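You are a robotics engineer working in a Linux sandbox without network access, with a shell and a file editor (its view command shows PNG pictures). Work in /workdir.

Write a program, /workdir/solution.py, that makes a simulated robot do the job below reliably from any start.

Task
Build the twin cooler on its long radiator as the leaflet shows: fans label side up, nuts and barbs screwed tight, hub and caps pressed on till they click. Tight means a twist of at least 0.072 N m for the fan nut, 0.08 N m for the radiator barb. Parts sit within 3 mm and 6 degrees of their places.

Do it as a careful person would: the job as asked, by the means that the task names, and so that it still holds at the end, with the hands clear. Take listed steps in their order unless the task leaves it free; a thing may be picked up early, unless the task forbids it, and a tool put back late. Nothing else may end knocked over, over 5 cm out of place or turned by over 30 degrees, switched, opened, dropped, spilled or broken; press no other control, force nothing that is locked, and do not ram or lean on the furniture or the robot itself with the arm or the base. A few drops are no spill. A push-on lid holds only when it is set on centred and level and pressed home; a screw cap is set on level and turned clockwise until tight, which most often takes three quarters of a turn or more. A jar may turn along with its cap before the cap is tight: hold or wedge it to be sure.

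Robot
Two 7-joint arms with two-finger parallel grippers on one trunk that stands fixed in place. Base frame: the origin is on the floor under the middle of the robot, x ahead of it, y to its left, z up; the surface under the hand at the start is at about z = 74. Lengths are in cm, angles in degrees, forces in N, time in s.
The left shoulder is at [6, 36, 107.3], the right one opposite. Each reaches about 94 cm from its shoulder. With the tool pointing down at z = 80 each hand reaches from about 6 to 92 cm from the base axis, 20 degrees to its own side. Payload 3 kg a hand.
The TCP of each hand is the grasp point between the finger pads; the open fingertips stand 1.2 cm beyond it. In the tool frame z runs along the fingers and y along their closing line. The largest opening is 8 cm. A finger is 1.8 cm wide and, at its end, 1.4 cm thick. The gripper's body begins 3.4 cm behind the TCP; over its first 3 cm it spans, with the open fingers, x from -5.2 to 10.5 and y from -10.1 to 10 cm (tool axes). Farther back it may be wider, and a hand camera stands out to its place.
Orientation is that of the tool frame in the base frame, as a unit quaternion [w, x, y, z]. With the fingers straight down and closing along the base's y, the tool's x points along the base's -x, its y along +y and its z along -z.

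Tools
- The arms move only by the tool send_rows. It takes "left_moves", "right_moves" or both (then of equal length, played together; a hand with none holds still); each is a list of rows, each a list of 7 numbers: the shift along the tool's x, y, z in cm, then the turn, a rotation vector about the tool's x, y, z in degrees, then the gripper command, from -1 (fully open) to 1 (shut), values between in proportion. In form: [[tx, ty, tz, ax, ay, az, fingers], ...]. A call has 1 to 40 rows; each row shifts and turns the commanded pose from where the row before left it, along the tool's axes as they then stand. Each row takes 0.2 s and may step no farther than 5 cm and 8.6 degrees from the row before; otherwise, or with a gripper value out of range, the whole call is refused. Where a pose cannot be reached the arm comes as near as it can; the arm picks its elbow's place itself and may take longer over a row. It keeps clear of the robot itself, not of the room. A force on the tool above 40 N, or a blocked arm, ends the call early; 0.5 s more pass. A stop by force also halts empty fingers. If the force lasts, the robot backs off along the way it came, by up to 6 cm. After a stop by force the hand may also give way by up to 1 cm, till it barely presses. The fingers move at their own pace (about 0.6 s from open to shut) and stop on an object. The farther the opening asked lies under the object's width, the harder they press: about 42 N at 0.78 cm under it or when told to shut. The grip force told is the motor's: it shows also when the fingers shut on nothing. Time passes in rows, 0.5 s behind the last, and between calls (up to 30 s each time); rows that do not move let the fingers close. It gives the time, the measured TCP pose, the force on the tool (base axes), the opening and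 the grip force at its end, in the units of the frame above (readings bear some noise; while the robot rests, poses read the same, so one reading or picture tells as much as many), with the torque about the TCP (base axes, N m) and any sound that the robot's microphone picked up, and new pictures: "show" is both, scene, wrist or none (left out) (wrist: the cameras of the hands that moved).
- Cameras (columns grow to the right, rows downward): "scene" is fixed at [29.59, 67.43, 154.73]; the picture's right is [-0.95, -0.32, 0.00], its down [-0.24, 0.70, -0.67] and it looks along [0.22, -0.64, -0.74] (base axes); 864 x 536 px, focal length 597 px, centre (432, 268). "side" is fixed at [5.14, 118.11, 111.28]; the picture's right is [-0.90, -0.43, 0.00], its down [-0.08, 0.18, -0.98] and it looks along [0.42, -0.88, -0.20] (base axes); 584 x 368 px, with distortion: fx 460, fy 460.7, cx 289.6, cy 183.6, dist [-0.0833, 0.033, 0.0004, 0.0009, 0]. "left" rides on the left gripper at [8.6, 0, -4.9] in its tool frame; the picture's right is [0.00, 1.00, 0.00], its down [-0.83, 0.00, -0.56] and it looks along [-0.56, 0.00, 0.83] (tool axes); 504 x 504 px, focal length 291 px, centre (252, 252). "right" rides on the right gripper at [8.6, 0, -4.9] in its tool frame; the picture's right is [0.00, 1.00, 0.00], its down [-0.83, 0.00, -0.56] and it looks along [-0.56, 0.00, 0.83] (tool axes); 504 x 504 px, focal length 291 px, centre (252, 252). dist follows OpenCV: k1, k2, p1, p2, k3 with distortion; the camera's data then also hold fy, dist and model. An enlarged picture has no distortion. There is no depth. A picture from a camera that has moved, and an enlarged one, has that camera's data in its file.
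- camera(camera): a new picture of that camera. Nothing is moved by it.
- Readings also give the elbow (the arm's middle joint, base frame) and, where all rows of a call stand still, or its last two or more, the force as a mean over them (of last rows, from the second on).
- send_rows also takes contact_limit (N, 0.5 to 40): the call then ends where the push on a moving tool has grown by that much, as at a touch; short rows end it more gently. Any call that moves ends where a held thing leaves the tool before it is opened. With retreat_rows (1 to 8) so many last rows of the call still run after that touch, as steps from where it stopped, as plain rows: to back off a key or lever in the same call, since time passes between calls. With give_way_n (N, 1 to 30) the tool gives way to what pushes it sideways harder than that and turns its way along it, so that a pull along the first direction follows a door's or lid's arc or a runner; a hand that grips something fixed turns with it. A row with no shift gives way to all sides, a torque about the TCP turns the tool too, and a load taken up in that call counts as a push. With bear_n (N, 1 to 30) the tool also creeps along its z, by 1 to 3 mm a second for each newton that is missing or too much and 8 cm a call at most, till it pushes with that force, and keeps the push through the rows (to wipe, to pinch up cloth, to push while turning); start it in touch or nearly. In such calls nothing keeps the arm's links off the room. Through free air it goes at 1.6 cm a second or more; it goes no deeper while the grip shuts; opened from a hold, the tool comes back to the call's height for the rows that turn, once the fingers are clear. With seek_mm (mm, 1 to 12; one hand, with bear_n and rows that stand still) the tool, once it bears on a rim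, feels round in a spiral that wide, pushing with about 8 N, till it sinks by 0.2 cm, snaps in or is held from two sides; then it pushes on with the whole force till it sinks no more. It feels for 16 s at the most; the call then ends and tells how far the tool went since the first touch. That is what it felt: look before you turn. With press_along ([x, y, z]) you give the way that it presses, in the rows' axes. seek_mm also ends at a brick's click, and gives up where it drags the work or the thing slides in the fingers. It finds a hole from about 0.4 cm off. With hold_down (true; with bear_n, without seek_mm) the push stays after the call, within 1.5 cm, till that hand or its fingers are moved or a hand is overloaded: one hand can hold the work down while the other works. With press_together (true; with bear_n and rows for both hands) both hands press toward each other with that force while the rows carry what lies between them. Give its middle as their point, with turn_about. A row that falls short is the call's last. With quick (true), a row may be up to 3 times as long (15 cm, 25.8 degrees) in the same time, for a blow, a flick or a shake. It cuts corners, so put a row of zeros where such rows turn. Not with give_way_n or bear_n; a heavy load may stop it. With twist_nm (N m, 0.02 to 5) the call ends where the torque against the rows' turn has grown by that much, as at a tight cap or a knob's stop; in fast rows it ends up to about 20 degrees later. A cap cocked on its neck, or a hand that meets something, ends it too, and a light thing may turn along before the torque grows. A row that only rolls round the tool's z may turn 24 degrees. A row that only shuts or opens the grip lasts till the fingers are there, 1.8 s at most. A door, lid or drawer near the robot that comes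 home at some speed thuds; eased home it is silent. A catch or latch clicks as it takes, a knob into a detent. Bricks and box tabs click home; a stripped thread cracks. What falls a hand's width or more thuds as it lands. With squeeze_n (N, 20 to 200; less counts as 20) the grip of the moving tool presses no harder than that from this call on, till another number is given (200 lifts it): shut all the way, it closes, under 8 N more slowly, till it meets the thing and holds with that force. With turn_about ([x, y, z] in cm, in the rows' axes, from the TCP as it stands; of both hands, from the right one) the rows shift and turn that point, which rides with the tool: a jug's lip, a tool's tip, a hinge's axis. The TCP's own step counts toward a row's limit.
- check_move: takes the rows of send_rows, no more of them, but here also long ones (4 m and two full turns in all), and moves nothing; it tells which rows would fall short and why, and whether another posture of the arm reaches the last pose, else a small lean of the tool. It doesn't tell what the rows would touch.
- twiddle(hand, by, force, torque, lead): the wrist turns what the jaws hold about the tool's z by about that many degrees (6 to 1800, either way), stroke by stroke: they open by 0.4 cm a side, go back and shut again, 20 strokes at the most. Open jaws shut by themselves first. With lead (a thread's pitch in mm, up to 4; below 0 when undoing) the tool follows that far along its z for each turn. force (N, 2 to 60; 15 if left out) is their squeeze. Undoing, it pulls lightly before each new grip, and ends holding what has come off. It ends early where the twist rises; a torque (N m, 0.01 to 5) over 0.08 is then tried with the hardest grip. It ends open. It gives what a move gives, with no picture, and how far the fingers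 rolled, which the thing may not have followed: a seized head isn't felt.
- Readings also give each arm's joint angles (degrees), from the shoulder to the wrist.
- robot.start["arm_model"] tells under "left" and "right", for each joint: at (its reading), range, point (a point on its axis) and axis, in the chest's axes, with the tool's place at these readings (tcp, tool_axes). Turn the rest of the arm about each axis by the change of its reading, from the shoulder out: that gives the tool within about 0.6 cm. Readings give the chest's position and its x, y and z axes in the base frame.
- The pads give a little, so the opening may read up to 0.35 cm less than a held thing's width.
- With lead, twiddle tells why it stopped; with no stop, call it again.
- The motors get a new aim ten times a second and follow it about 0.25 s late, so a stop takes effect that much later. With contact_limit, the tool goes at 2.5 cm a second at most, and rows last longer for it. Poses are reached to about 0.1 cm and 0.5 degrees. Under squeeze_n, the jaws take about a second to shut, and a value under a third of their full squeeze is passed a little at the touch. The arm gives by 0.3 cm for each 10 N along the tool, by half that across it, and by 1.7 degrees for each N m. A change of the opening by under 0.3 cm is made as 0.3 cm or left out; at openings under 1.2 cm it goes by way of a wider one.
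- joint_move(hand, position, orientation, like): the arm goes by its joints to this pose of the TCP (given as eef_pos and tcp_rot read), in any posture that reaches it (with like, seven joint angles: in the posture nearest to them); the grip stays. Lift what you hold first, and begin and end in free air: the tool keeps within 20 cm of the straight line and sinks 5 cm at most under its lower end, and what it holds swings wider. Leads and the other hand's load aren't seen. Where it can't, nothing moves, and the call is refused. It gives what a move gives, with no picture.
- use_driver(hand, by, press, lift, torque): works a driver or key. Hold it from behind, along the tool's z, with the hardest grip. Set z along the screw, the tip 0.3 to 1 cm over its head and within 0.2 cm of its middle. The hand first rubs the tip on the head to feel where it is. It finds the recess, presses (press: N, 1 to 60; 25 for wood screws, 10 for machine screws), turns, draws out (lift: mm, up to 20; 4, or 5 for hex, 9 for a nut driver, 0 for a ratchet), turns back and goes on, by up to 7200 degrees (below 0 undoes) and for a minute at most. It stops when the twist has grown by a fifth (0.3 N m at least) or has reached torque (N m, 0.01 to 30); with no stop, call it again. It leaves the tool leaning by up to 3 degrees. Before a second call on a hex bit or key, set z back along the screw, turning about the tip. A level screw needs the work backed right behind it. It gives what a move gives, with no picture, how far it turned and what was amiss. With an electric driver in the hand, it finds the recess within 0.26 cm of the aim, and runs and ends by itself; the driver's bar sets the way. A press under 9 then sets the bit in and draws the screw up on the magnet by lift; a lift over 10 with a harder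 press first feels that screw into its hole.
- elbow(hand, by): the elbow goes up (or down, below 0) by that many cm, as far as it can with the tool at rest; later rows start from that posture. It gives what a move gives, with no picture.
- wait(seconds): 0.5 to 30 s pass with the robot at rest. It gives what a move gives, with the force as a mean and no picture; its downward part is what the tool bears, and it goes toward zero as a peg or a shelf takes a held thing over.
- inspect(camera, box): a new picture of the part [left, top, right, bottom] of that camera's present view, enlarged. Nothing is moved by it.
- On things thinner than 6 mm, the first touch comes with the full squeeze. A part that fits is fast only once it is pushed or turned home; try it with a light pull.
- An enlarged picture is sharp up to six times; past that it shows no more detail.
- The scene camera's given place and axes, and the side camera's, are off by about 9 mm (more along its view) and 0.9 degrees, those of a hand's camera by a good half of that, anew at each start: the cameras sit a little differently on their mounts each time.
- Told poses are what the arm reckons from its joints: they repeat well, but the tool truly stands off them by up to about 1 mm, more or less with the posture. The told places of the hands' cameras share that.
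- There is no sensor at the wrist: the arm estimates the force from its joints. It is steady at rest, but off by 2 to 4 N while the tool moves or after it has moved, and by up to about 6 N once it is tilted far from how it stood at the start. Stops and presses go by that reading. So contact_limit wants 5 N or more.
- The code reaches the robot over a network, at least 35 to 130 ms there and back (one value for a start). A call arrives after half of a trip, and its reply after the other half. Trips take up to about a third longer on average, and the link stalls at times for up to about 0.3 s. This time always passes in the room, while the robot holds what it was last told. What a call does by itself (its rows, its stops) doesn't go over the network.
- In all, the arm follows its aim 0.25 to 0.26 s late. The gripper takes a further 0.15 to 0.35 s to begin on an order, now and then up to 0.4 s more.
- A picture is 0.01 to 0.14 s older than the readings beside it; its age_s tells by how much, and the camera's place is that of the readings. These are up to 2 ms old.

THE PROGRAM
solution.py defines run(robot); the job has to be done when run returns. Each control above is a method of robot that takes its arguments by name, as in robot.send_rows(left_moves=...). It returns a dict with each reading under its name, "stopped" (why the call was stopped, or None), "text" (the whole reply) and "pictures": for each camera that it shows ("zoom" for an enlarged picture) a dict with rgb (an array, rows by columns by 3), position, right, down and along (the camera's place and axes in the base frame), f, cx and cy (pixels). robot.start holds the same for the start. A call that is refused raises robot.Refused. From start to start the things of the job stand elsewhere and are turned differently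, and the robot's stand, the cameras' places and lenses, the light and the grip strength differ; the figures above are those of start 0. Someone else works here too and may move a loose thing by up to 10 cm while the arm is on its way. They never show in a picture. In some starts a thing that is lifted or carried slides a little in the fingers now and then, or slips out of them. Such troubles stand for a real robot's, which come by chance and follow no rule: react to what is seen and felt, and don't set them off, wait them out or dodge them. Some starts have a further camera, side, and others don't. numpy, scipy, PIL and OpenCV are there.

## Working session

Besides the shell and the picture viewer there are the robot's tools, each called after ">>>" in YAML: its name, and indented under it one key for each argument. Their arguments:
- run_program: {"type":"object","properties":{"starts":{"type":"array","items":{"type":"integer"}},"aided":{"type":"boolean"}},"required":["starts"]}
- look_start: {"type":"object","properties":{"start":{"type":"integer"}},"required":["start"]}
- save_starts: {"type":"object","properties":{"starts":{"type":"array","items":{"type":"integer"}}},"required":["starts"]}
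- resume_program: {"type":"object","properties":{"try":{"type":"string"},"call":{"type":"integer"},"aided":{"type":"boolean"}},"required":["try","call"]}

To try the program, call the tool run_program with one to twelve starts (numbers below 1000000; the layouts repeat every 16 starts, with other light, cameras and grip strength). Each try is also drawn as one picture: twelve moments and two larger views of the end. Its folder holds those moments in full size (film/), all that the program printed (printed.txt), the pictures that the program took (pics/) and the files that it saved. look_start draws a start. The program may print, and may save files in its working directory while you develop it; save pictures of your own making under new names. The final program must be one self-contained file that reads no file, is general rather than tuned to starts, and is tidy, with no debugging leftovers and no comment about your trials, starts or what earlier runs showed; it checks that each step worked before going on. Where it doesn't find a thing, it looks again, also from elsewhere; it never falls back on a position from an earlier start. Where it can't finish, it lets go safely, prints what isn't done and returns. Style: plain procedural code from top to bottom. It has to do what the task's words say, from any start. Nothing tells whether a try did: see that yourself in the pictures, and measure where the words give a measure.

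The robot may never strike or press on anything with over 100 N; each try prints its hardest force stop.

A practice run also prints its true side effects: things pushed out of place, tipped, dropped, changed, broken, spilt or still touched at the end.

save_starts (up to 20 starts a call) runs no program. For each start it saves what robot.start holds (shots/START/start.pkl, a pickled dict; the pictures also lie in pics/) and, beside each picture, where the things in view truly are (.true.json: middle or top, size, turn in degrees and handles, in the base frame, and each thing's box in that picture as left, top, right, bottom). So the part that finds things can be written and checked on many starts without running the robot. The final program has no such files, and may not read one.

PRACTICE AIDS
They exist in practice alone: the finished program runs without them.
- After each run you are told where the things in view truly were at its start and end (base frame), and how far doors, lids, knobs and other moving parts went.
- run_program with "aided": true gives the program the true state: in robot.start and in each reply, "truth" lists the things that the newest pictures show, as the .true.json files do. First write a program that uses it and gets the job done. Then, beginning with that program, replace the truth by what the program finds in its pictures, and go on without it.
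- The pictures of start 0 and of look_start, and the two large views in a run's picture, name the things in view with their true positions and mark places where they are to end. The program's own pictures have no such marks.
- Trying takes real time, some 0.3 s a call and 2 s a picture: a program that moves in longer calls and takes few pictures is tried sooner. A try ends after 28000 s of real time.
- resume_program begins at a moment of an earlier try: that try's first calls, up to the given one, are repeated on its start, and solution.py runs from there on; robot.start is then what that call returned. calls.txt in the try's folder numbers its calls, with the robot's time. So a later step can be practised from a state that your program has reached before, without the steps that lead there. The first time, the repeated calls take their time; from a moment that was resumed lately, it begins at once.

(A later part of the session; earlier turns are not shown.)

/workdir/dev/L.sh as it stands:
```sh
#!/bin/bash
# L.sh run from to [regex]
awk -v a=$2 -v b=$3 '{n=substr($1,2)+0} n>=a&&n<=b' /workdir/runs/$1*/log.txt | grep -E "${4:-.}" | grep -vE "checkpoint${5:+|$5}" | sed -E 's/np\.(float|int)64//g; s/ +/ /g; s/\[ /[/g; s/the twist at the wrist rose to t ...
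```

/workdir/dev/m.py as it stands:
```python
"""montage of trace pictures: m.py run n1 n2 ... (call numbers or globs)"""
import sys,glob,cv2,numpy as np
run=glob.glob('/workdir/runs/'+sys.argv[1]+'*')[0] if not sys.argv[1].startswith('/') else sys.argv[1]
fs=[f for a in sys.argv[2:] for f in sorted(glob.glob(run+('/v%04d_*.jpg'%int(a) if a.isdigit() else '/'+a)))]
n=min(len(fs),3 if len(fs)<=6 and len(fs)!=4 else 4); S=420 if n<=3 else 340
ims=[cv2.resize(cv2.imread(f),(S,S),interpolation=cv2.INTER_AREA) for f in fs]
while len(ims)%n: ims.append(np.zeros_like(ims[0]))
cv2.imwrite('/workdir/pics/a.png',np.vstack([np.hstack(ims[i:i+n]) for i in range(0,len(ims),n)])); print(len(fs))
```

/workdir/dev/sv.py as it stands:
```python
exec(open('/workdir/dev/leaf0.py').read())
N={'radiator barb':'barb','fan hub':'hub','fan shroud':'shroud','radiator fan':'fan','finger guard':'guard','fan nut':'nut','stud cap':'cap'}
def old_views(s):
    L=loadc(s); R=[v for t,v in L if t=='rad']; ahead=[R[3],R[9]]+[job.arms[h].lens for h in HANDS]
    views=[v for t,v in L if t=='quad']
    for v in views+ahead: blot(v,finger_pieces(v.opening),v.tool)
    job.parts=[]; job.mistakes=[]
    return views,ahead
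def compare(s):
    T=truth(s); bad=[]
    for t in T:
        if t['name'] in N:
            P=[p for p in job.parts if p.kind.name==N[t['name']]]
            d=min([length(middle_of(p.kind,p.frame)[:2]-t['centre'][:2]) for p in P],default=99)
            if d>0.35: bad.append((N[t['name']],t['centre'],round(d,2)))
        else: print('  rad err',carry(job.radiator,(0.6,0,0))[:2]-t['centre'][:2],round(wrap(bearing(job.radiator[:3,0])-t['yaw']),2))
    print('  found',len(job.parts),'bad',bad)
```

```bash
cd /workdir; for f in $(grep -lE "set on fan [123]\." runs/0*/log.txt); do echo $f; grep -E -B3 -A5 "set on fan [123]\." $f | sed -E 's/ +/ /g' | cut -c1-170; done; python3 dev/m.py 030_start160 522 527 534 539
```

```text
runs/024_start132/log.txt
[498] way left [ 64.668 -1.438 80.658 -89.571 0.233 0.013] 10
[504] grip fan 0.509 [-0.029 0.02 -0.068 0.089 -0.194 0.28 ] 0.725
[509] radiator 5 0.54 [-0.011 0.012 -0.012 -0.007 0.035 0.003] 74.035
[511] set on fan 3.035 False [0.0, 1.0, -1.3]
[512] NOT ARRIVED left [ 0.111 0.395 3.089 0.001 -0.324 -0.404] [-3.0, 6.2, 7.5] ['time: 860.6', "left joints allow a turn about the tool's z of: [170.0, -200.0]", 'the l
[512] sought -0.055 [ 0.414 0.164 -0.055 0.293 -0.285 -0.186] ['the left tool went since the first touch: [0.33, 0.17, 0.0]']
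[517] radiator 3 0.658 [ 0.021 -0.02 -0.077 0.014 0.537 0.222] 73.958
[518] fitted fan 0.75 [ 0.005 0.015 -0.039 -0.03 0.268 0.365]
[518] checkpoint fit
runs/024_start140/log.txt
[650] way right [ 61.345 -28.613 80.777 91.869 0.221 0.301] 30
[655] grip fan 0.573 [-0.048 0.031 -0.044 -0.017 -0.112 -0.153] 0.708
[660] radiator 5 0.54 [-0.016 -0.013 -0.14 -0.132 -0.179 0.07 ] 73.96
[662] set on fan 1.892 False [-0.9, 1.2, 0.1]
[663] NOT ARRIVED right [ 0.318 -0.11 1.908 -0.55 3.23 -0.005] [-0.5, 2.5, 0.9] ['time: 966.7', "right joints allow a turn about the tool's z of: [240.0, -160.0]", 'the r
[663] sought -0.018 [ 0.095 -0.409 -0.018 0.259 2.912 -0.04 ] ['the right tool went since the first touch: [0.12, -0.29, -1.9]', 'stopped in row 1 (right hand): it sank a
[668] radiator 3 0.738 [ 0.078 0.127 0.054 0.122 -0.326 -0.06 ] 74.013
[669] fitted fan 0.724 [-0.018 -0.06 -0.028 -0.057 -0.227 -0.148]
[669] checkpoint fit
runs/030_start160/log.txt
[518] way left [ 66.018 -3.334 80.729 -95.243 0.298 0.01 ] 10 0.015
[522] grip fan 0.636 [ 0.005 0.003 -0.008 0.066 -0.004 -0.021] 0.199
[527] radiator 5 0.469 0.445 [-0.002 0.012 0.054 0.155 0.017 -0.013] 74.005
[529] set on fan 2.069 False [-1.7, 2.3, 1.7]
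[530] sought 1.839 [0.366 0.213 1.839 0.062 0.005 0.153] ['the left tool went since the first touch: [0.32, 0.14, -0.21]']
[534] grip fan 0.636 [ 0.007 -0.007 0.038 -0.068 0.267 -0.426] 0.218
[539] radiator 5 0.186 0.178 [-0.038 -0.199 0.001 -0.262 -0.195 0.603] 74.006
[543] radiator 5 0.197 0.176 [-0.033 -0.219 -0.039 -0.351 -0.218 0.655] 73.965
[543] SETBACK the radiator is not where it was
runs/030_start162/log.txt
[548] grip fan 0.568 [-0.019 -0.007 -0.043 -0.037 0.004 0.106] 0.282
[553] radiator 5 0.447 0.445 [ 0.026 0.027 0.002 0.022 -0.063 -0.09 ] 74.051
[557] radiator 5 0.446 0.436 [ 0.024 0.027 0.009 0.019 -0.041 -0.085] 74.057
[559] set on fan 1.823 False [-1.1, -2.0, -6.4]
[560] sought 1.793 [ 0.127 -0.318 1.793 0.95 -0.27 -0.022] ['the right tool went since the first touch: [0.11, -0.34, -0.02]']
[566] grip fan 0.48 [ 0.031 -0.066 0.029 -0.017 -1.332 -0.011] 0.891
[571] radiator 5 0.193 0.168 [ 0.059 0.177 0.005 -0.173 -0.058 -0.719] 74.062
[575] radiator 5 0.144 0.174 [ 0.665 -0.352 -0.138 -0.159 -0.071 -0.347] 73.917
[575] SETBACK the radiator is not where it was
runs/030_start167/log.txt
[692] way right [ 65.429 -25.933 80.716 89.651 0.465 -0.345] 30 0.225
[698] grip fan 0.534 [-0.009 0.021 -0.027 -0.064 -0.002 -0.074] 0.444
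[703] radiator 5 0.454 0.442 [ 0.069 0.115 -0.012 0.332 -0.304 -0.31 ] 74.084
[705] set on fan 2.073 False [-0.6, -1.6, -0.5]
[706] NOT ARRIVED right [ 0.04 0.258 2.228 -0.324 -0.162 -0.486] [1.8, -5.1, 8.6] ['time: 1091.5', "right joints allow a turn about the tool's z of: [230.0, -160.0]", 'th
[706] sought -0.157 [-0.188 -0.132 -0.157 0.613 -0.059 0.235] ['the right tool went since the first touch: [-0.19, -0.16, -0.04]']
[711] radiator 3 0.647 0.604 [ 0.004 0.038 -0.072 -0.07 -0.009 0.273] 74.012
[712] fitted fan 0.677 0.069 -0.028 0.101
[712] checkpoint fit
4
```

View /workdir/pics/a.png

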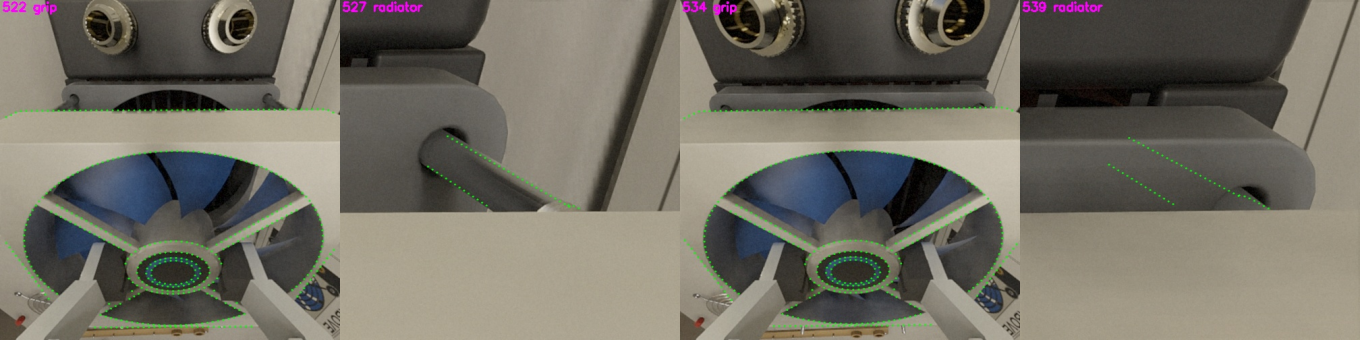

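```bash
cd /workdir; W=200 dev/L.sh 030_start161 150 520 . "cand|ends|twiddle" | head -90
```

```text
[151] shut 1.85 2.0 [0.00 0.04 0.01]
[153] grip barb 0.27 [-0.19 0.03 0.25 0.64 -2.37 0.99] 89.92
[158] grip barb 0.27 [-0.05 -0.00 0.02 -0.11 0.86 1.21] 89.10
[159] set [56.18 -43.73 76.18 60. 15.12 0.00] False [0.1, -1.0, 1.8] 89.07
[171] study barb 0.37 0.19 [56.94 -42.61 75.04] 90.00
[171] study barb 0.37 0.19 [56.94 -42.61 75.04] 90.00
[171] plan barb [('right', 0)] right ('right', 'turn', (1), (4.96))
[176] hover turn [56.16 -43.99 75.55 60.67 -25. 0. ] 0.14 [0.02 -0.01 -0.00 -0.65 -0.06 -2.20]
[176] SETBACK the barb is not where it was
[184] near barb [56.24 -43.85 74. ] [((0.44), [55.2, -57.8, 75.0], 90), ((0.17), [43.7, -50.2, 74.6], 98), ((0.16), [56.2, -43.2, 74.9], 90)]
[196] study barb 0.28 0.12 [52.42 -57.37 75.07] 89.97
[196] study barb 0.28 0.12 [52.42 -57.37 75.07] 89.97
[196] plan barb [('right', 0)] right ('right', 'pry', (2), (13.06))
[204] hover pry [53.74 -57.94 75.49 90.36 40.16 0. ] 0.28 [0.14 0.07 0.02 1.76 0.20 17.78]
[206] HARD send_rows stopped in row 1 (right hand): the force on the tool passed its limit at 40 N (the readings are from after the stop); th L [-28.8 -61.2 -0.8 158.9 -0.7 82.3 0.9] R [-13.9 33.2 -4.
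[206] NOT ARRIVED right [0.08 -0.02 -0.19 -0.04 -0.04 0.00] [-0.6, -3.2, 0.4] ['time: 319.2', "right joints allow a turn about the tool's z of: [150.0, -170.0]", 'stops so far: 1, the hardest at 40 N'
[207] shut 1.89 3.03 [0.07 -0.02 0.18]
[209] grip barb 0.25 [0.01 0.04 0.02 -1.25 -1.13 -1.04 ] 92.01
[215] grip barb 0.30 [-0.11 0.00 0.06 0.94 -0.51 -1.77 ] 90.61
[216] set [48.25 -43.95 75.69 20. 41.27 -1.55] True [0.0, -1.3, 1.9] 90.55
[228] study barb 0.37 0.20 [47.97 -43.50 74.98] 89.99
[228] study barb 0.37 0.20 [47.97 -43.50 74.98] 89.99
[228] plan barb [('right', 0)] right ('right', 'turn', (1), (5.72))
[233] hover turn [46.42 -44.03 75.51 18.98 -31. 0. ] 0.19 [-0.00 -0.02 -0.03 0.36 0.16 4.27]
[236] shut 1.89 2.0 [0.02 0.02 -0.04]
[238] grip barb 0.55 [0.27 0.05 -0.11 -1.36 -1.35 -3.02] 91.30
[244] grip barb 0.60 [-0.00 0.00 0.00 -0.44 0.41 -0.15] 13.18
[245] set [50.15 -53.48 75.63 80. 47. -2.89] True [0.4, -0.2, 2.5] 13.17
[258] study barb 0.26 0.11 [50.42 -53.25 74.19] 1.71
[258] study barb 0.26 0.11 [50.42 -53.25 74.19] 1.71
[258] plan barb [('right', 0)] right ('right', 'fit', 0, (0.2))
[263] hover fit [50.37 -53.27 75.94 -69.11 0.10 1.70] 0.44 [0.12 -0.14 -0.04 -0.90 -1.09 -3.81]
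[266] shut 1.91 2.0 [0.03 0.04 -0.00]
[268] grip barb 0.67 [-0.07 0.02 0.00 -5.61 0.59 0.85] 5.93
[269] SETBACK the barb could not be brought over its place
[276] grip barb 0.67 [0.00 0.00 0.00 0.01 -0.12 -0.34] 0.04
[277] set [65.93 -53.86 75.73 -80. -0.4 -3.84] True [0.1, -0.2, 0.7] 0.09
[291] study barb 0.24 0.10 [66.33 -53.96 74.00] 0.12
[291] study barb 0.24 0.10 [66.33 -53.96 74.00] 0.12
[291] SETBACK the barb is not where it was
[303] near barb [66.05 -54.00 74. ] [((0.51), [60.0, -40.2, 77.4], 83), ((0.32), [67.4, -40.8, 77.5], 90), ((0.15), [68.1, -40.8, 77.5], 90)]
[308] study barb 0.17 0.10 [62.40 -39.15 77.59] 89.98
[308] study barb 0.17 0.10 [62.40 -39.15 77.59] 89.98
[308] SETBACK the barb is not where it was
[318] near barb [66.05 -54.00 74. ] [((0.23), [60.8, -40.2, 77.5], 90), ((0.22), [67.2, -41.3, 77.6], 75), ((0.13), [72.0, -49.8, 75.7], 167)]
[322] study barb 0.16 0.09 [63.64 -40.49 77.44] 90.00
[322] study barb 0.16 0.09 [63.64 -40.49 77.44] 90.00
[322] SETBACK the barb is not where it was
[333] near barb [66.05 -54.00 74. ] [((0.33), [67.4, -40.8, 77.5], 90), ((0.15), [60.5, -40.5, 78.1], 68), ((0.15), [67.9, -49.5, 75.8], 169)]
[337] study barb 0.19 0.09 [65.73 -40.34 77.48] 90.0
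[337] study barb 0.19 0.09 [65.73 -40.34 77.48] 90.0
[337] SETBACK the barb is not where it was
[391] refind [0.69 0.69 0.69 0.43 0.69 0.43] [0.08 0.18 0.10 0.10 0.07 0.80]
[400] study barb 0.27 0.10 [72.21 -50.99 77.16] 166.53
[400] study barb 0.27 0.10 [72.21 -50.99 77.16] 166.53
[400] plan barb [('right', 0)] right ('right', 'turn', (2), (9.42))
[405] hover turn [72.70 -50.69 76.13 49.00 41. 0. ] 0.12 [-0.00 -0.00 0.04 -0.13 -0.56 -2.11]
[405] SETBACK the barb is not where it was
[415] near barb [72.53 -50.89 74. ] [((0.22), [60.0, -44.2, 77.5], 86), ((0.15), [64.7, -38.9, 77.5], 90), ((0.15), [69.1, -38.2, 77.5], 90)]
[421] study barb 0.05 0.05 [59.50 -45.48 74.87] 70.29
[421] study barb 0.05 0.05 [59.50 -45.48 74.87] 70.29
[421] SETBACK the barb is not where it was
[430] near barb [72.53 -50.89 74. ] [((0.13), [60.0, -44.2, 77.6], 86), ((0.12), [65.1, -54.6, 75.4], 0), ((0.12), [65.3, -39.8, 77.5], 90)]
[483] refind [0.67 0.67 0.44 0.68 0.44 0.44] [-0.03 -0.01 -0.03 -0.00 -0.01 -0.05]
[494] study barb 0.21 0.10 [66.43 -53.69 73.96] 2.38
[494] study barb 0.21 0.10 [66.43 -53.69 73.96] 2.38
[494] SETBACK the barb is not where it was
[506] near barb [65.38 -52.80 74. ] [((0.12), [68.4, -40.4, 77.5], 90), ((0.08), [67.4, -49.5, 75.8], 0), ((0.08), [72.3, -49.4, 75.4], 90)]
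```

```bash
cd /workdir; W=200 dev/L.sh 030_start161 1 151 . "cand|ends|twiddle" | head -40; python3 dev/m.py 030_start161 171 176 196 204 258 291 494
```

```text
[70] radiator fits [0.46 0.56 0.42 0.45 0.37 0.42 0.37 0.56 0.31 0.46 0.37 0.56]
[70] leaflet 0.24 [82.00 -20.35 73.88 0. 0. 9. ] [82.36 -22.00 73.72 0.08 0.09 4.88]
[70] corner 1.05 [37.83 -60.99 74. 0. 0. 0. ]
[70] strip 0.29 [60.34 -48.93 73.89 0.02 0.03 1.48]
[70] strip 0.72 [60.47 23.06 73.85 -0.07 -0.08 0.07]
[82] study barb 0.33 0.14 [64.84 -57.39 74.92] 90.05
[82] study barb 0.33 0.14 [64.84 -57.39 74.92] 90.05
[82] plan barb [('right', 0)] right ('right', 'shift', (2), (9.66))
[88] hover shift [63.41 -57.53 75.46 -80.21 -15. 0. ] 0.29 [-0.09 -0.00 0.02 0.90 -0.18 13.54]
[91] shut 2.79 2.85 [-0.01 0.02 -0.03 ]
[93] grip barb 0.60 [0.00 0.05 0.01 -0.46 -1.16 -0.65] 90.36
[101] grip barb 0.55 [0.01 -0.01 0.00 -0.53 -0.08 -0.36] 90.24
[102] set [44.18 -44.07 75.50 140. -15.00 -0.29] True [-1.7, -1.4, 0.6] 90.6
[114] study barb 0.34 0.17 [43.34 -45.6 75.06] 89.98
[114] study barb 0.34 0.17 [43.34 -45.6 75.06] 89.98
[114] plan barb [('right', 0)] right ('right', 'turn', (1), (4.04))
[119] hover turn [44.42 -44.25 75.71 51.34 47. 0. ] 0.19 [0.01 0.01 0.01 -1.11 0.58 2.98]
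[122] shut 1.91 2.0 [-0.01 0.02 0.03]
[124] grip barb 0.35 [0.02 -0.00 0.86 -0.52 -2.55 0.88] 87.45
[130] grip barb 0.45 [0.00 0.00 0.00 -0.00 1.40 0.36] 10.97
[131] set [53.00 -44.35 76.70 160. -31. 0.30] False [1.0, -1.4, 2.0] 11.03
[142] study barb 0.35 0.21 [51.09 -43.81 75.06] 87.09
[142] study barb 0.35 0.21 [51.09 -43.81 75.06] 87.09
[142] plan barb [('right', 0)] right ('right', 'shift', (2), (8.62))
[148] hover shift [50.20 -43.66 75.96 -9.59 15. 0. ] 0.23 [-0.02 0.01 -0.01 0.14 0.42 -7.00]
[151] shut 1.85 2.0 [0.00 0.04 0.01]
12
```

View /workdir/pics/a.png

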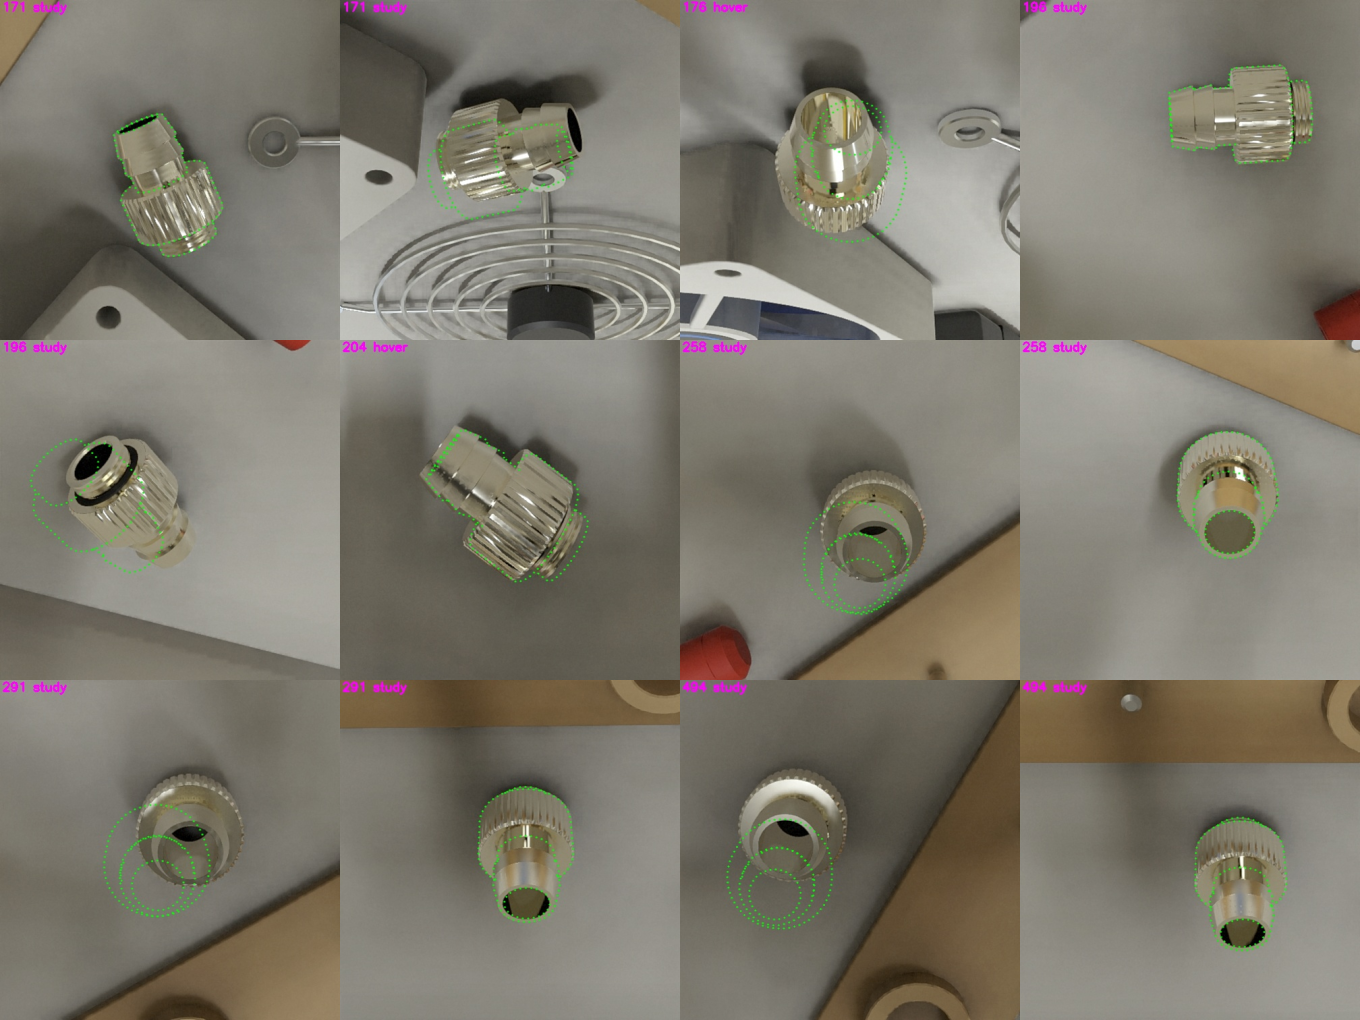

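```bash
cd /workdir; cat src/f_survey.py; cat > dev/t_mounts.py <<'E'
import glob,sys
exec(open('/workdir/dev/rm.py').read().split("if __name__")[0])
E
sed -n 1,30p dev/rm.py
```

```text
# ---------------------------------------------------------------- the survey from high up

PLAN, PLAN_SIZE = flat(15, -85, TABLE), (450, 750)
STATIONS = {"left": ((46, 24, 34), (76, 24, 18), (58, -2, 28)), "right": ((44, -40, 34), (76, -40, 18), (58, -20, 28))}
QUARTERS = ([0, 0, 270, 270], [234, 0, 504, 270], [0, 170, 270, 440], [234, 170, 504, 440])


def onto(view, image, frame, size, cell=CELL):
    """An image of a view as it lies on the x-y plane of a frame; rows run along y and columns along x."""
    lens = np.array([[view.f, 0, view.centre[0]], [0, view.f, view.centre[1]], [0, 0, 1]])
    mapping = lens @ (inverse(camera_of(view)) @ frame)[:3, [0, 1, 3]] * [cell, cell, 1]
    return cv2.warpPerspective(image, mapping, size, flags=cv2.INTER_LINEAR | cv2.WARP_INVERSE_MAP)


def blot(view, pieces, frame):
    """Marks where some pieces hide the table in a view."""
    free = vars(view).setdefault("free", np.ones(view.rgb.shape[:2], np.float32))
    for piece in pieces:
        pixels, depths = project(view, carry(frame, piece.points))
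        if (depths > 1).sum() > 3:
            rim = cv2.convexHull(np.clip(pixels[depths > 1], -20000, 20000).astype(np.int32))
            cv2.fillConvexPoly(free, rim, 0)
            cv2.polylines(free, [rim], True, 0, 5)


def cue(view, name):
    """How much each pixel of a survey picture has of some look, from 0 to 1."""
    colour = cv2.GaussianBlur(view.rgb.astype(np.float32), (0, 0), 1.0) + 4
    span = int(view.f / 42 * (16 if name in ("black", "blue") else 4.5))
    paper = cv2.blur(cv2.morphologyEx(colour, cv2.MORPH_CLOSE, np.ones((span, span))), (span // 2, span // 2))
    red, green, blue = cv2.split(colour / np.maximum(paper, 0.6 * np.percentile(colour[::4, ::4], 80, axis=(0, 1))).astype(np.float32))
    light, dark = (red + green + blue) / 3, 1 - np.maximum(red, blue)
    value = {"black": 5 * (dark - 0.45), "dark": 3 * (dark - 0.3), "grey": 4 * (0.92 - light),
             "red": 3 * (1 - 1.6 * green / red), "blue": 4 * (1 - 1.4 * red / blue),
             "yellow": 7 * (green - blue - 0.24), "wood": 8 * (red - blue - 0.12),
             "glitter": 12 * np.abs(light - cv2.GaussianBlur(light, (0, 0), 3)) - 0.2}
    return np.clip(value[name], 0, 1)


def mosaic(views, name, points):
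    """How much of some look the views show, on average, at a grid of points."""
    total, weight = 0, 1e-3
    for view in views:
        pixels = project(view, points)[0] + 1
        total += sample(np.pad(cue(view, name) * view.free, 1), pixels)
        weight += sample(np.pad(view.free, 1), pixels)
    return total / weight


def plan_points():
    columns, rows = np.meshgrid(*map(np.arange, PLAN_SIZE))
    return carry(PLAN, np.dstack([columns, rows, 0 * rows]) * CELL)


def on_table(points, margin):
    return (carry(inverse(job.corner), points)[..., :2] > margin).all(-1)


def peaks(response, points, apart, count, least):
    """The highest spots of a map over a grid of points, as (value, point) pairs."""
    found = []
    response = response * on_table(points, 0.3)
    while len(found) < count and response.max() > least:
        found.append((float(response.max()), points[np.unravel_index(response.argmax(), response.shape)]))
        response[length((points - found[-1][1])[..., :2]) < apart] = 0
    return found


def ring_filter(image, bands):
    """The weighted sum of an image's means over some rings (inner radius, outer radius, weight) round each cell."""
    half = int(bands[-1][1] / CELL) + 1
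    radii = np.hypot(*np.mgrid[-half:half + 1, -half:half + 1]) * CELL
    rings = [(radii >= inner) & (radii <= outer) for inner, outer, _ in bands]
    return cv2.filter2D(image, -1, sum(ring * band[2] / ring.sum() for ring, band in zip(rings, bands)))


def best_views(views, points, count=3):
    """The views that show most of some points, the steepest first."""
    def merit(view):
        seen = sample(np.pad(view.free, 1), project(view, points)[0][None] + 1).mean()
        return seen + 0.3 * unit(camera_of(view)[:3, 3] - points.mean(0))[2] if seen > 0.15 else 0
    return [view for view in sorted(views, key=merit, reverse=True)[:count] if merit(view)]


def fit_from_afar(views, form, guesses, reach, tries=3, count=3):
    """The score and pose of a shape that lies near one of some level poses."""
    views = best_views(views, carry(guesses[0], form.points[::max(1, len(form.points) // 200)]), count)
    if not views:
        return 0.0, guesses[0]
    found = search(views[0], form, guesses, reach, fingers_in(views[0]), 0.08 + length(np.ptp(form.points, axis=0)) / 200)
    return best_of(refine(views, form, frame, [0.5, 0.5, 0.03, 0.05, 0.05, 3], 0.4, fingers_in)[::-1] for _, frame in found[:tries])


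def find_corner(views):
    """The pose of the table's front right corner."""
    slopes = []
    for view in views:
        plan, free = (onto(view, image, PLAN, PLAN_SIZE) for image in (toned(view, "light")[0], view.free))
        inside = cv2.erode(free, np.ones((7, 7))) > 0.99
        slopes.append([firmness(step) * inside for step in np.gradient(np.log(cv2.GaussianBlur(plan, (0, 0), 1) + 10))] + [inside])
    sideways, ahead, seen = np.sum(slopes, 0, dtype=np.float32)
    x, y = job.radiator[:2, 3]
    fits = []
    for yaw in np.arange(-6, 6.1, 0.5):
        turn = flat(x, y, TABLE, yaw)

        def along(slope, points):
            return sample(slope / (seen + 1e-3), carry(inverse(PLAN) @ turn, points)[..., :2] / CELL).mean(1)
        fronts, rights = np.arange(-48, -12, 0.1), np.arange(-70, -32, 0.1)
        front = along(ahead, corners(fronts, range(-35, 45), (0,)).reshape(len(fronts), -1, 3))
        right = along(sideways, corners(range(-20, 30), rights, (0,)).reshape(-1, len(rights), 3).swapaxes(0, 1))
        fits.append((front.max() + 0.5 * right.max(), turn @ flat(fronts[front.argmax()], rights[right.argmax()], 0)))
    trace("corner", best_of(fits)[0], six(best_of(fits)[1]))
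    return best_of(fits)[1]


def first_sight_of_radiator(views):
    """The score and pose of the bare radiator, the largest black thing on the table."""
    black = (mosaic(views, "black", plan_points() + 2.2 * UP) > 0.5).astype(np.uint8)
    black = cv2.morphologyEx(cv2.morphologyEx(black, cv2.MORPH_CLOSE, np.ones((7, 7))), cv2.MORPH_OPEN, np.ones((15, 15)))
    fits = []
    for contour in cv2.findContours(black, cv2.RETR_EXTERNAL, cv2.CHAIN_APPROX_SIMPLE)[0]:
        middle, sides, angle = cv2.minAreaRect(contour)
        if 8 < min(sides) * CELL < 18 and 22 < max(sides) * CELL < 40:
            rough = flat(*carry(PLAN, np.array([*middle, 0]) * CELL), angle + 90 * (sides[0] < sides[1]))
            near = best_views(views, carry(rough, RADIATOR.form.points), 8)
            for view, flip in product(near[:6], (0, 180)):
                turned = [rough @ flat(0, 0, 0, flip + turn) for turn in range(-7, 8)]
                for _, guess in search(view, RADIATOR.form, turned, 3.5, fingers_in(view), 0.15)[:1]:
                    frame, score = refine(near, RADIATOR.form, guess, [1, 1, 0.03, 0.05, 0.05, 3], 0.5, fingers_in)
                    fits.append((score + agreement(near, FITTINGS, frame, fingers_in), frame))
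    trace("radiator fits", np.array([fit[0] for fit in fits]))
    return best_of(fits)


def find_leaflet(views):
    """The pose of the leaflet: the leaning plane behind the radiator on which the views' print agrees."""
    prints = []
    for view in views:
        light = np.log(cv2.GaussianBlur(toned(view, "light")[0], (0, 0), 1.2) + 10)
        prints.append(np.tanh(25 * np.gradient(light, axis=1)) * cv2.erode(view.free, np.ones((11, 11))))
    fits = []
    for yaw in range(-27, 28, 3):
        for back in np.arange(4, 34, 0.6):
            foot = flat(*job.radiator[:3, 3], yaw) @ flat(back, 0, 0)
            layers = np.array([onto(view, image, foot @ SLOPE @ pose((3, -45, 0)), (50, 180), 0.5)
                               for view, image in zip(views, prints)])
            match = np.convolve((layers.sum(0) ** 2 - (layers ** 2).sum(0)).sum(1), np.ones(79), "same")
            fits.append((match.max(), foot @ flat(0, match.argmax() * 0.5 - 45, 0)))
    foot = best_of(fits)[1]
    fits = [refine(views, LEAFLET, foot @ flat(0, aside, 0), [0.5, 0.5, 0.05, 0.1, 0.1, 1.5], 0.8, fingers_in)[::-1]
            for aside in np.arange(-6, 6.1, 1.0)]
    trace("leaflet", best_of(fits)[0], six(foot), six(best_of(fits)[1]))
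    return best_of(fits)[1]


def find_strips(views):
    """The wooden strips, as (shape, pose) pairs."""
    wood = mosaic(views, "wood", plan_points() + 0.4 * UP) * on_table(plan_points(), 0.5).astype(np.float32)
    response = cv2.blur(wood, (135, 15)) - 0.8 * cv2.blur(wood, (135, 45))
    strips = []
    for _, point in peaks(response, plan_points(), 30, 2, 0.1):
        guesses = [flat(*point, bearing(job.corner[:3, 0]) + yaw) for yaw in range(-4, 5)]
        form = STRIPS[int(point[1] < job.radiator[1, 3])]
        score, frame = fit_from_afar(views, form, guesses, 3, 2, 6)
        trace("strip", score, six(frame))
        strips.append((form, levelled(frame)))
    return strips


def likely_spots(views, kind, points, vacant, count):
    """Where on a grid of points the views have the look of a kind of part, as (strength, point) pairs."""
    name, height, bands = SIGNS[kind.name]
    response = ring_filter(mosaic(views, name, points + height * UP) * vacant, bands)
    return peaks(response, points, 1.6 * kind.radius + 0.4, count, 0.12)


def doubt(kind, point):
    """Less than one where a part of a kind was looked for in vain."""
    return 0.5 ** sum(other is kind and length((point - spot)[:2]) < 1.0 for other, spot in job.misses)


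def new_part(kind, frame=None):
    """frame: its pose while it is loose and its place known. seat: its pose on the radiator. grip: in the tool frame.

    fast: whether it is fixed on its seat. sure: whether it was measured from near by. astray: whether it may lie on top of something.
    last_seen: where it went missing, and searches: how often it was looked for there.
    rests: the stances from which it was set down."""
    return Record(kind=kind, frame=frame, seat=None, grip=None, fast=False, sure=False, astray=False, last_seen=None,
                  searches=0, rests=[])


def find_parts(views, kind, count):
    """Up to count loose parts of a kind that lie on the table or on a strip."""
    points, found = plan_points(), []
    vacant = on_table(points, 0.6) & (ground().bare[cells(points)] < TABLE + 0.5)
    for strength, point in likely_spots(views, kind, points, vacant, count + 3):
        score, frame = fit_from_afar(views, kind.form, resting(kind, point), 0.6 + kind.radius / 5)
        trace("  cand", kind.name, point[:2], strength, score, lean(frame))
        if score > 0.6 * kind.least and score * strength > 0.25 * kind.least:
            found.append((score * strength * doubt(kind, point), frame))
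    found.sort(key=lambda fit: -fit[0])
    return [new_part(kind, set_level(kind, frame)[0]) for _, frame in found[:count]]


def take_stock(views):
    """Replaces the parts that lie on the table by those that the views show."""
    job.parts = [part for part in job.parts if part.seat is not None or (part.astray and part.frame is not None)]
    known = [(RADIATOR.bulk, job.radiator)] + [(part.kind.bulk, place_of(part)) for part in job.parts]
    known += [([piece for piece in pieces if piece.sign is None], frame) for pieces, frame in job.fixtures]
    for kind in (FAN, SHROUD, GUARD, HUB, CAP, NUT, BARB):
        for view in views:
            for pieces, frame in known:
                blot(view, pieces, frame)
        missing = kind.count - sum(part.kind is kind for part in job.parts)
        found = find_parts(views, kind, missing) if missing else []
        job.parts += found
        known = [(kind.bulk, part.frame) for part in found]


def size_up_room(views, ahead):
    """Finds the radiator and all that is fixed: the table's corner, the wall beside it, the leaflet and the strips."""
    score, frame = first_sight_of_radiator(views)
    if score < 0.45:
        raise Setback("the radiator was not found")
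    job.radiator = frame
    leaflet = find_leaflet(ahead)
    for view in views:
        blot(view, LEAFLET.solids, leaflet)
    job.corner = find_corner(views)
    job.fixtures = [([WALL], job.corner), (LEAFLET.solids, leaflet)] + [(form.solids, frame) for form, frame in find_strips(views)]


def sweep(first=False):
    """Pictures of the whole table from high up, and the first time some that look ahead."""
    views, ahead = [], []
    for hand in sorted(HANDS, key=lambda hand: job.arms[hand].parked):
        arm = job.arms[hand]
        for x, y, tilt in STATIONS[hand]:
            travel(hand, aimed(hand, np.array([x, y, TABLE]), 42, 0, tilt), 8)
            views += [view_from(hand, call("inspect", camera=hand, box=box)["pictures"]["zoom"]) for box in QUARTERS]
            arm.calibrated = arm.calibrated or calibrate(hand)
        for y in (y + 10, y - 8) if first else ():
            travel(hand, np.array([40, y, 113, 0, -6, 0.0]), 8)
            ahead.append(look(hand))
    for view in views + ahead:
        blot(view, finger_pieces(view.opening), view.tool)
    keep_log(views, ahead)
    return views, ahead


def survey():
    """Looks over the whole table and notes where everything is."""
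    first = job.radiator is None
    views, ahead = sweep(first)
    if first:
        size_up_room(views, ahead)
    else:
        find_radiator()
    take_stock(views)
    job.stale = False


exec(open('/workdir/dev/sv.py').read())
def room(s):
    r=Fake(); r.start=pickle.load(open(f'/workdir/shots/{s%16}/start.pkl','rb')); wake(r)
    job.radiator,job.corner,F,P=pickle.load(open(f'/workdir/dev/room{s}.pkl','rb'))
    if s in (11,13) and not os.path.exists(f'/workdir/dev/room{s}.new'): job.radiator=job.radiator@flat(1.2,0,0,180)
    job.fixtures=[([WALL],F[0]),(LEAFLET.solids,F[1])]+[(STRIPS[int(f[1,3]<job.radiator[1,3])].solids,f) for f in F[2:]]
    job.parts=[new_part(KINDS_[n],f) for n,f in P]
def why(hand,st,width,floor):
    fr=tool_pose(st[None]); aw,_=postures(hand,st[None])
    return 'B%.1f F%.2f A%.1f'%(headroom(floor.wide,fr,BODY_POINTS)[0],headroom(floor.near,fr,spread_fingers(width))[0],aw[0])
def planmap(floor,marks=(),box=(25,100,-70,55),k=1):
    i0,j0=cells(np.array([box[0],box[2]],float)); i1,j1=cells(np.array([box[1],box[3]],float))
    h=floor.bare[i0:i1,j0:j1]-TABLE; im=np.dstack([255-np.clip(70*np.sqrt(h)+40*(h>0.01),0,255)]*3).astype(np.uint8)
    im=cv2.resize(im,None,fx=k,fy=k,interpolation=cv2.INTER_NEAREST)
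    for p in marks: cv2.circle(im,(int((p[1]-box[2])/CELL*k),int((p[0]-box[0])/CELL*k)),12,(255,0,0),1)
    return im[::-1,::-1].copy()
def state(run,n=None):
    d=glob.glob(f'/workdir/runs/{run}*')[0]; fs=sorted(glob.glob(d+'/state_*.pkl')); f=[f for f in fs if n is None or int(f[-8:-4])<=n][-1]
    restore(Fake(),run,int(f[-8:-4])); return f
def survey_of(f):
    s=int(f.split('start')[-1].split('/')[0]); r=Fake(); r.start=pickle.load(open(f'/workdir/shots/{s%16}/start.pkl','rb')); wake(r)
    V,A,M=pickle.load(open(f,'rb')); un=lambda V:[Record(**{**v,'rgb':cv2.imdecode(v['rgb'],1),'held':None}) for v in V]; V,A=un(V),un(A)
    for h in M: job.arms[h].mount=M[h]
    for v in V+A: blot(v,finger_pieces(v.opening),v.tool)
    return V,A
def save_room(s): pickle.dump((job.radiator,job.corner,[f for _,f in job.fixtures],[(p.kind.name,p.frame) for p in job.parts]),open(f'/workdir/dev/room{s}.pkl','wb')); open(f'/workdir/dev/room{s}.new','w')
def near_of(f):
    part,point,V,J=_U(open(f,'rb')).load(); vars(job).update(J)
    V=[Record(**{**v,'rgb':cv2.imdecode(v['rgb'],1),'held':None}) for v in V]
    for v in V: blot(v,finger_pieces(v.opening),v.tool)
```

```bash
cd /workdir; cat src/c_fit.py
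```

```text
# ---------------------------------------------------------------- fitting a shape to the edges in pictures

def solid(points, sign=0, paint=0):
    """A convex piece. sign: which way the picture's value steps outward over its outline, None for no outline.

    Pieces of the same paint show no edge against each other."""
    hull = ConvexHull(points)
    return Record(points=hull.points[hull.vertices], planes=np.unique(hull.equations.round(4), axis=0),
                  sign=sign, paint=paint)


def hoop(radius, z, at=(0, 0), count=32):
    angles = np.linspace(0, 2 * np.pi, count, endpoint=False)
    return np.column_stack([at[0] + radius * np.cos(angles), at[1] + radius * np.sin(angles), np.full(count, z)])


def barrel(profile, at=(0, 0), count=32, **looks):
    """A turned piece from (radius, height) pairs."""
    return solid(np.vstack([hoop(radius, z, at, count) for radius, z in profile]), **looks)


def corners(xs, ys, zs):
    return np.array([(x, y, z) for x in xs for y in ys for z in zs], float)


def block(xs, ys, zs, rounding=0.0, **looks):
    """A box with all its edges rounded."""
    inner = [(low + rounding, high - rounding) for low, high in (xs, ys, zs)]
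    bulges = unit(corners(*[(-1, 0, 1)] * 3)) * rounding
    return solid((corners(*inner)[:, None] + bulges).reshape(-1, 3), **looks)


def skin(piece, spacing):
    """Points spread over the surface of a convex piece."""
    points = [piece.points]
    for a, b, c in piece.points[ConvexHull(piece.points).simplices]:
        count = int(max(length(np.array([a - b, b - c, c - a]))) / spacing) + 1
        u, v = np.nonzero(np.tri(count + 1)[::-1])
        points.append(a + np.outer(u, b - a) / count + np.outer(v, c - a) / count)
    points = np.vstack(points)
    return points[np.unique(np.round(points / (0.7 * spacing)), axis=0, return_index=True)[1]]


def line_mark(start, end, across, sign=0):
    """A straight edge on a surface; the picture's value steps by sign toward across."""
    return Record(points=np.array([start, end], float), across=np.array([across, across], float), sign=sign, girth=0)


def ring_mark(radius, z, at=(0, 0), sign=0):
    points = hoop(radius, z, at, 72)
    points = np.vstack([points, points[:1]])
    return Record(points=points, across=unit(points - [*at, z]), sign=sign, girth=0)


def wire(mark, girth):
    """The two sides of a round wire that runs along a mark."""
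    return [Record(points=mark.points, across=side * mark.across, sign=0, girth=girth) for side in (1, -1)]


def shape(solids, marks=(), tone="light"):
    points = np.vstack([item.points for item in [*solids, *marks]])
    return Record(solids=solids, marks=marks, tone=tone, points=points, middle=(points.min(0) + points.max(0)) / 2)


def toned(view, tone):
    """The picture as one value a pixel, and the level against which a step in it counts."""
    tones = vars(view).setdefault("tones", {})
    if tone not in tones:
        red, green, blue = cv2.split(cv2.GaussianBlur(view.rgb.astype(np.float32), (0, 0), 0.9))
        light = (red + green + blue) / 3
        value = {"light": light, "red": red - 1.12 * green, "yellow": red - 1.3 * blue}[tone]
        tones[tone] = value, cv2.GaussianBlur(light, (0, 0), 3) + 15
    return tones[tone]


def sample(image, pixels):
    pixels = pixels.astype(np.float32)
    grid = pixels.reshape(len(pixels), -1, 2)
    return cv2.remap(image, grid, None, cv2.INTER_LINEAR, borderMode=cv2.BORDER_REPLICATE).reshape(pixels.shape[:-1])


def first_hits(piece, eye, points):
    """How far along the sight lines to the points (1 at the point) they enter a piece."""
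    gaps = piece.planes[:, :3] @ eye + piece.planes[:, 3]
    rates = (points - eye) @ piece.planes[:, :3].T
    rates[np.abs(rates) < 1e-9] = 1e-9
    reach = -gaps / rates
    enter = np.where(rates < 0, reach, 0).max(1)
    return np.where(enter < np.where(rates > 0, reach, np.inf).min(1), enter, np.inf)


def spaced(view, frame, points, spacing):
    """Evenly spaced spots on a line through points: segment numbers and shares of the segments."""
    pixels, depths = project(view, carry(frame, points))
    spans = np.where(np.minimum(depths[1:], depths[:-1]) > 1, length(np.diff(pixels, axis=0)), 0)
    ends = np.cumsum(spans)
    count = min(int(ends[-1] / spacing + 0.5), 400)
    along = (np.arange(count) + 0.5) * ends[-1] / max(count, 1)
    which = np.searchsorted(ends, along)
    share = 1 - (ends[which] - along) / np.maximum(spans[which], 1e-9)
    share = share * depths[which] / (share * depths[which] + (1 - share) * depths[which + 1])
    spots = points[which] + share[:, None] * (points[which + 1] - points[which])
    return spots, which, unit(pixels[which + 1] - pixels[which]) @ np.array([[0, -1], [1, 0]])


def outline(view, form, frame, screens=(), spacing=5.0):
    """The visible edges of a shape at a pose: points, pixels, normals and signs. screens: (pieces, pose) in the way."""
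    camera = camera_of(view)
    spots, normals, signs, owners = [np.zeros((0, 3))], [np.zeros((0, 2))], [], []
    for number, piece in enumerate(form.solids):
        if piece.sign is not None:
            pixels, depths = project(view, carry(frame, piece.points))
            ahead = np.flatnonzero(depths > 1)
            if len(ahead) > 3:
                order = ahead[cv2.convexHull(pixels[ahead].astype(np.float32), returnPoints=False)[:, 0]]
                found, _, outward = spaced(view, frame, piece.points[np.append(order, order[0])], spacing)
                spots.append(found)
                normals.append(outward)
                signs += [piece.sign] * len(found)
                owners += [number] * len(found)
    for mark in form.marks:
        found, which, across = spaced(view, frame, mark.points, spacing)
        step = project(view, carry(frame, found + 0.05 * mark.across[which]))[0] - project(view, carry(frame, found))[0]
        normals.append(across * np.where((across * step).sum(1) < 0, -1, 1)[:, None])
        spots.append(found + mark.girth * normals[-1] @ camera[:3, :2].T @ frame[:3, :3])
        signs += [mark.sign] * len(found)
        owners += [-1] * len(found)
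    points, normals, signs, owners = carry(frame, np.vstack(spots)), np.vstack(normals), np.array(signs), np.array(owners)
    pixels, depths = project(view, points)
    keep = ((pixels > 4) & (pixels < view.rgb.shape[0] - 5)).all(1)
    beside = points + (normals @ camera[:3, :2].T) * (np.where(owners < 0, 0, 2.5) * depths / view.f)[:, None]
    paints = np.array([piece.paint for piece in form.solids] + [-1])
    for group, (pieces, place) in enumerate([(form.solids, frame), *screens]):
        back = inverse(place)
        eye, local = carry(back, camera[:3, 3]), carry(back, beside)
        for number, piece in enumerate(pieces):
            box = project(view, carry(place, piece.points))[0]
            near = np.flatnonzero(keep & ((pixels > box.min(0) - 3) & (pixels < box.max(0) + 3)).all(1)
                                  & ((owners != number) | (group > 0)))
            if len(near):
                blends = (paints[owners[near]] == piece.paint) & (group == 0)
                keep[near] = first_hits(piece, eye, local[near]) >= np.where(blends, 1e9, 1 - 0.15 / depths[near])
    return Record(points=points[keep], pixels=pixels[keep], normals=normals[keep], signs=signs[keep],
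                  depths=depths[keep], owners=owners[keep])


def firmness(steps):
    """Maps a relative step in the picture to 0..1, so that strong clutter does not outvote a faint edge."""
    steps = np.maximum(steps - 0.004, 0)
    return steps / (steps + 0.02)


def edges_near(view, tone, edge, reach):
    """For each point of an outline: the offsets of the best steps along its normal, and their firmness."""
    value, level = toned(view, tone)
    offsets = np.arange(-reach - 2, reach + 3)
    along = edge.normals @ np.array([[0, 1], [-1, 0]])
    spots = (edge.pixels[:, None, None] + offsets[:, None, None] * edge.normals[:, None, None]
             + np.array([-2, 0, 2])[:, None] * along[:, None, None])
    profile = sample(value, spots).mean(2)
    steps = (profile[:, 2:] - profile[:, :-2]) / 2
    steps = np.where(edge.signs[:, None] == 0, np.abs(steps), steps * edge.signs[:, None])
    before, here, after = steps[:, :-2], steps[:, 1:-1], steps[:, 2:]
    strength = np.where((here >= before) & (here > after), here / sample(level, spots[:, 2:-2, 1]), 0)
    shift = np.clip(0.5 * (before - after) / np.minimum(before - 2 * here + after, -1e-6), -1, 1)
    best = np.argsort(-strength, axis=1)[:, :5]
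    strength = np.take_along_axis(strength, best, 1)
    weights = firmness(strength) * np.sqrt(np.maximum(strength, 0) / np.maximum(strength[:, :1], 1e-6))
    return np.take_along_axis(offsets[2:-2] + shift, best, 1), weights


def refine(views, form, frame, spread, reach=0.3, screens=lambda view: (), prior=None):
    """Moves a pose till the shape's edges lie on those of the views. Returns it with a score from 0 to 1.

    spread: how far the pose may be from the prior along and about the base axes.
    form is a shape, or a function that gives the shape for a view."""
    prior = frame if prior is None else prior
    stiffness = 1 / np.square(np.multiply(spread, [1, 1, 1] + [np.pi / 180] * 3))
    for width in (reach, reach / 2.5, reach / 6, 0):
        rows, offsets, weights, scales, shares = [], [], [], [], []
        for view in views:
            seen = form(view) if callable(form) else form
            edge = outline(view, seen, frame, screens(view))
            if len(edge.points) < 8:
                continue
            scale = view.f / edge.depths
            found = edges_near(view, seen.tone, edge, int(np.clip(width * np.median(scale), 4, 60)))
            inward = -(edge.normals * (edge.pixels - view.centre)).sum(1) / view.f
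            pull = (np.column_stack([edge.normals, inward]) * scale[:, None]) @ camera_of(view)[:3, :3].T
            rows.append(np.hstack([pull, np.cross(edge.points - frame[:3, 3], pull)]))
            offsets.append(found[0])
            weights.append(found[1])
            scales.append(scale)
            shares.append(np.full(len(scale), min(1, 60 / len(scale))))
        if not rows:
            return frame, 0.0
        rows, offsets, weights, scales, shares = (np.concatenate(v) for v in (rows, offsets, weights, scales, shares))
        drift = np.r_[frame[:3, 3] - prior[:3, 3], np.radians(turn_of(frame @ inverse(prior)))]
        change = np.zeros(6)
        for narrowing in (0.7, 0.7, 0.55, 0.45, 0.35, 0.3, 0.25):
            blur = np.maximum(width * narrowing * scales, 0.6 + 0.006 * scales)[:, None]
            match = weights * np.exp(-0.5 * np.square((offsets - (rows @ change)[:, None]) / blur))
            trust = match / (match.sum(1, keepdims=True) + 0.15) * (shares / np.square(0.3 + 0.25 * blur[:, 0]))[:, None]
            change = np.linalg.solve((rows.T * trust.sum(1)) @ rows + np.diag(stiffness),
                                     rows.T @ (trust * offsets).sum(1) - stiffness * drift)
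        frame = pose(frame[:3, 3] + change[:3], np.degrees(change[3:])) @ pose(-frame[:3, 3]) @ frame
    return frame, float(np.average(match.max(1), weights=shares))


def search(view, form, frames, reach, screens=(), grain=0.06, level=True):
    """Slides each pose's outline over the picture; returns (score, pose) pairs, the best first.

    The poses shift level, or else across the line of sight. grain is the finest detail that counts."""
    depth = project(view, carry(frames[0], form.middle))[1]
    if depth < 3:
        return []
    shrink = min(1.0, depth / view.f / grain)
    value, base = (cv2.resize(image, None, fx=shrink, fy=shrink, interpolation=cv2.INTER_AREA)
                   for image in toned(view, form.tone))
    value = cv2.GaussianBlur(value, (0, 0), 0.8)
    radius = int(reach * view.f / depth * shrink) + 1
    down, right = (np.pad(steps / base, radius + 1) for steps in np.gradient(value))
    shifts = np.arange(-radius, radius + 1)
    results = []
    for frame in frames:
        edge = outline(view, form, frame, screens, spacing=2.5 / shrink)
        if len(edge.points) < 8:
            continue
        every = slice(None, None, len(edge.points) // 250 + 1)
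        u, v = np.round((edge.pixels[every] + 0.5) * shrink + radius + 0.5).astype(int).T[:, :, None, None]
        nu, nv = edge.normals[every].astype(np.float32).T[:, :, None, None]
        du, dv = right[v + shifts[:, None], u + shifts], down[v + shifts[:, None], u + shifts]
        steps, signs = du * nu + dv * nv, edge.signs[every][:, None, None]
        steps = np.where(signs == 0, np.abs(steps), steps * signs) - np.abs(du * nv - dv * nu)
        scores = firmness(0.5 * steps).mean(0)
        row, column = np.unravel_index(scores.argmax(), scores.shape)
        middle = edge.points.mean(0)
        pixel, distance = project(view, middle)
        pixel = pixel + np.array([shifts[column], shifts[row]]) / shrink
        there = on_level(view, pixel, middle[2]) if level else camera_of(view)[:3, 3] + ray(view, pixel) * distance
        results.append((float(scores.max()), pose(there - middle) @ frame))
    return sorted(results, key=lambda result: -result[0])
```

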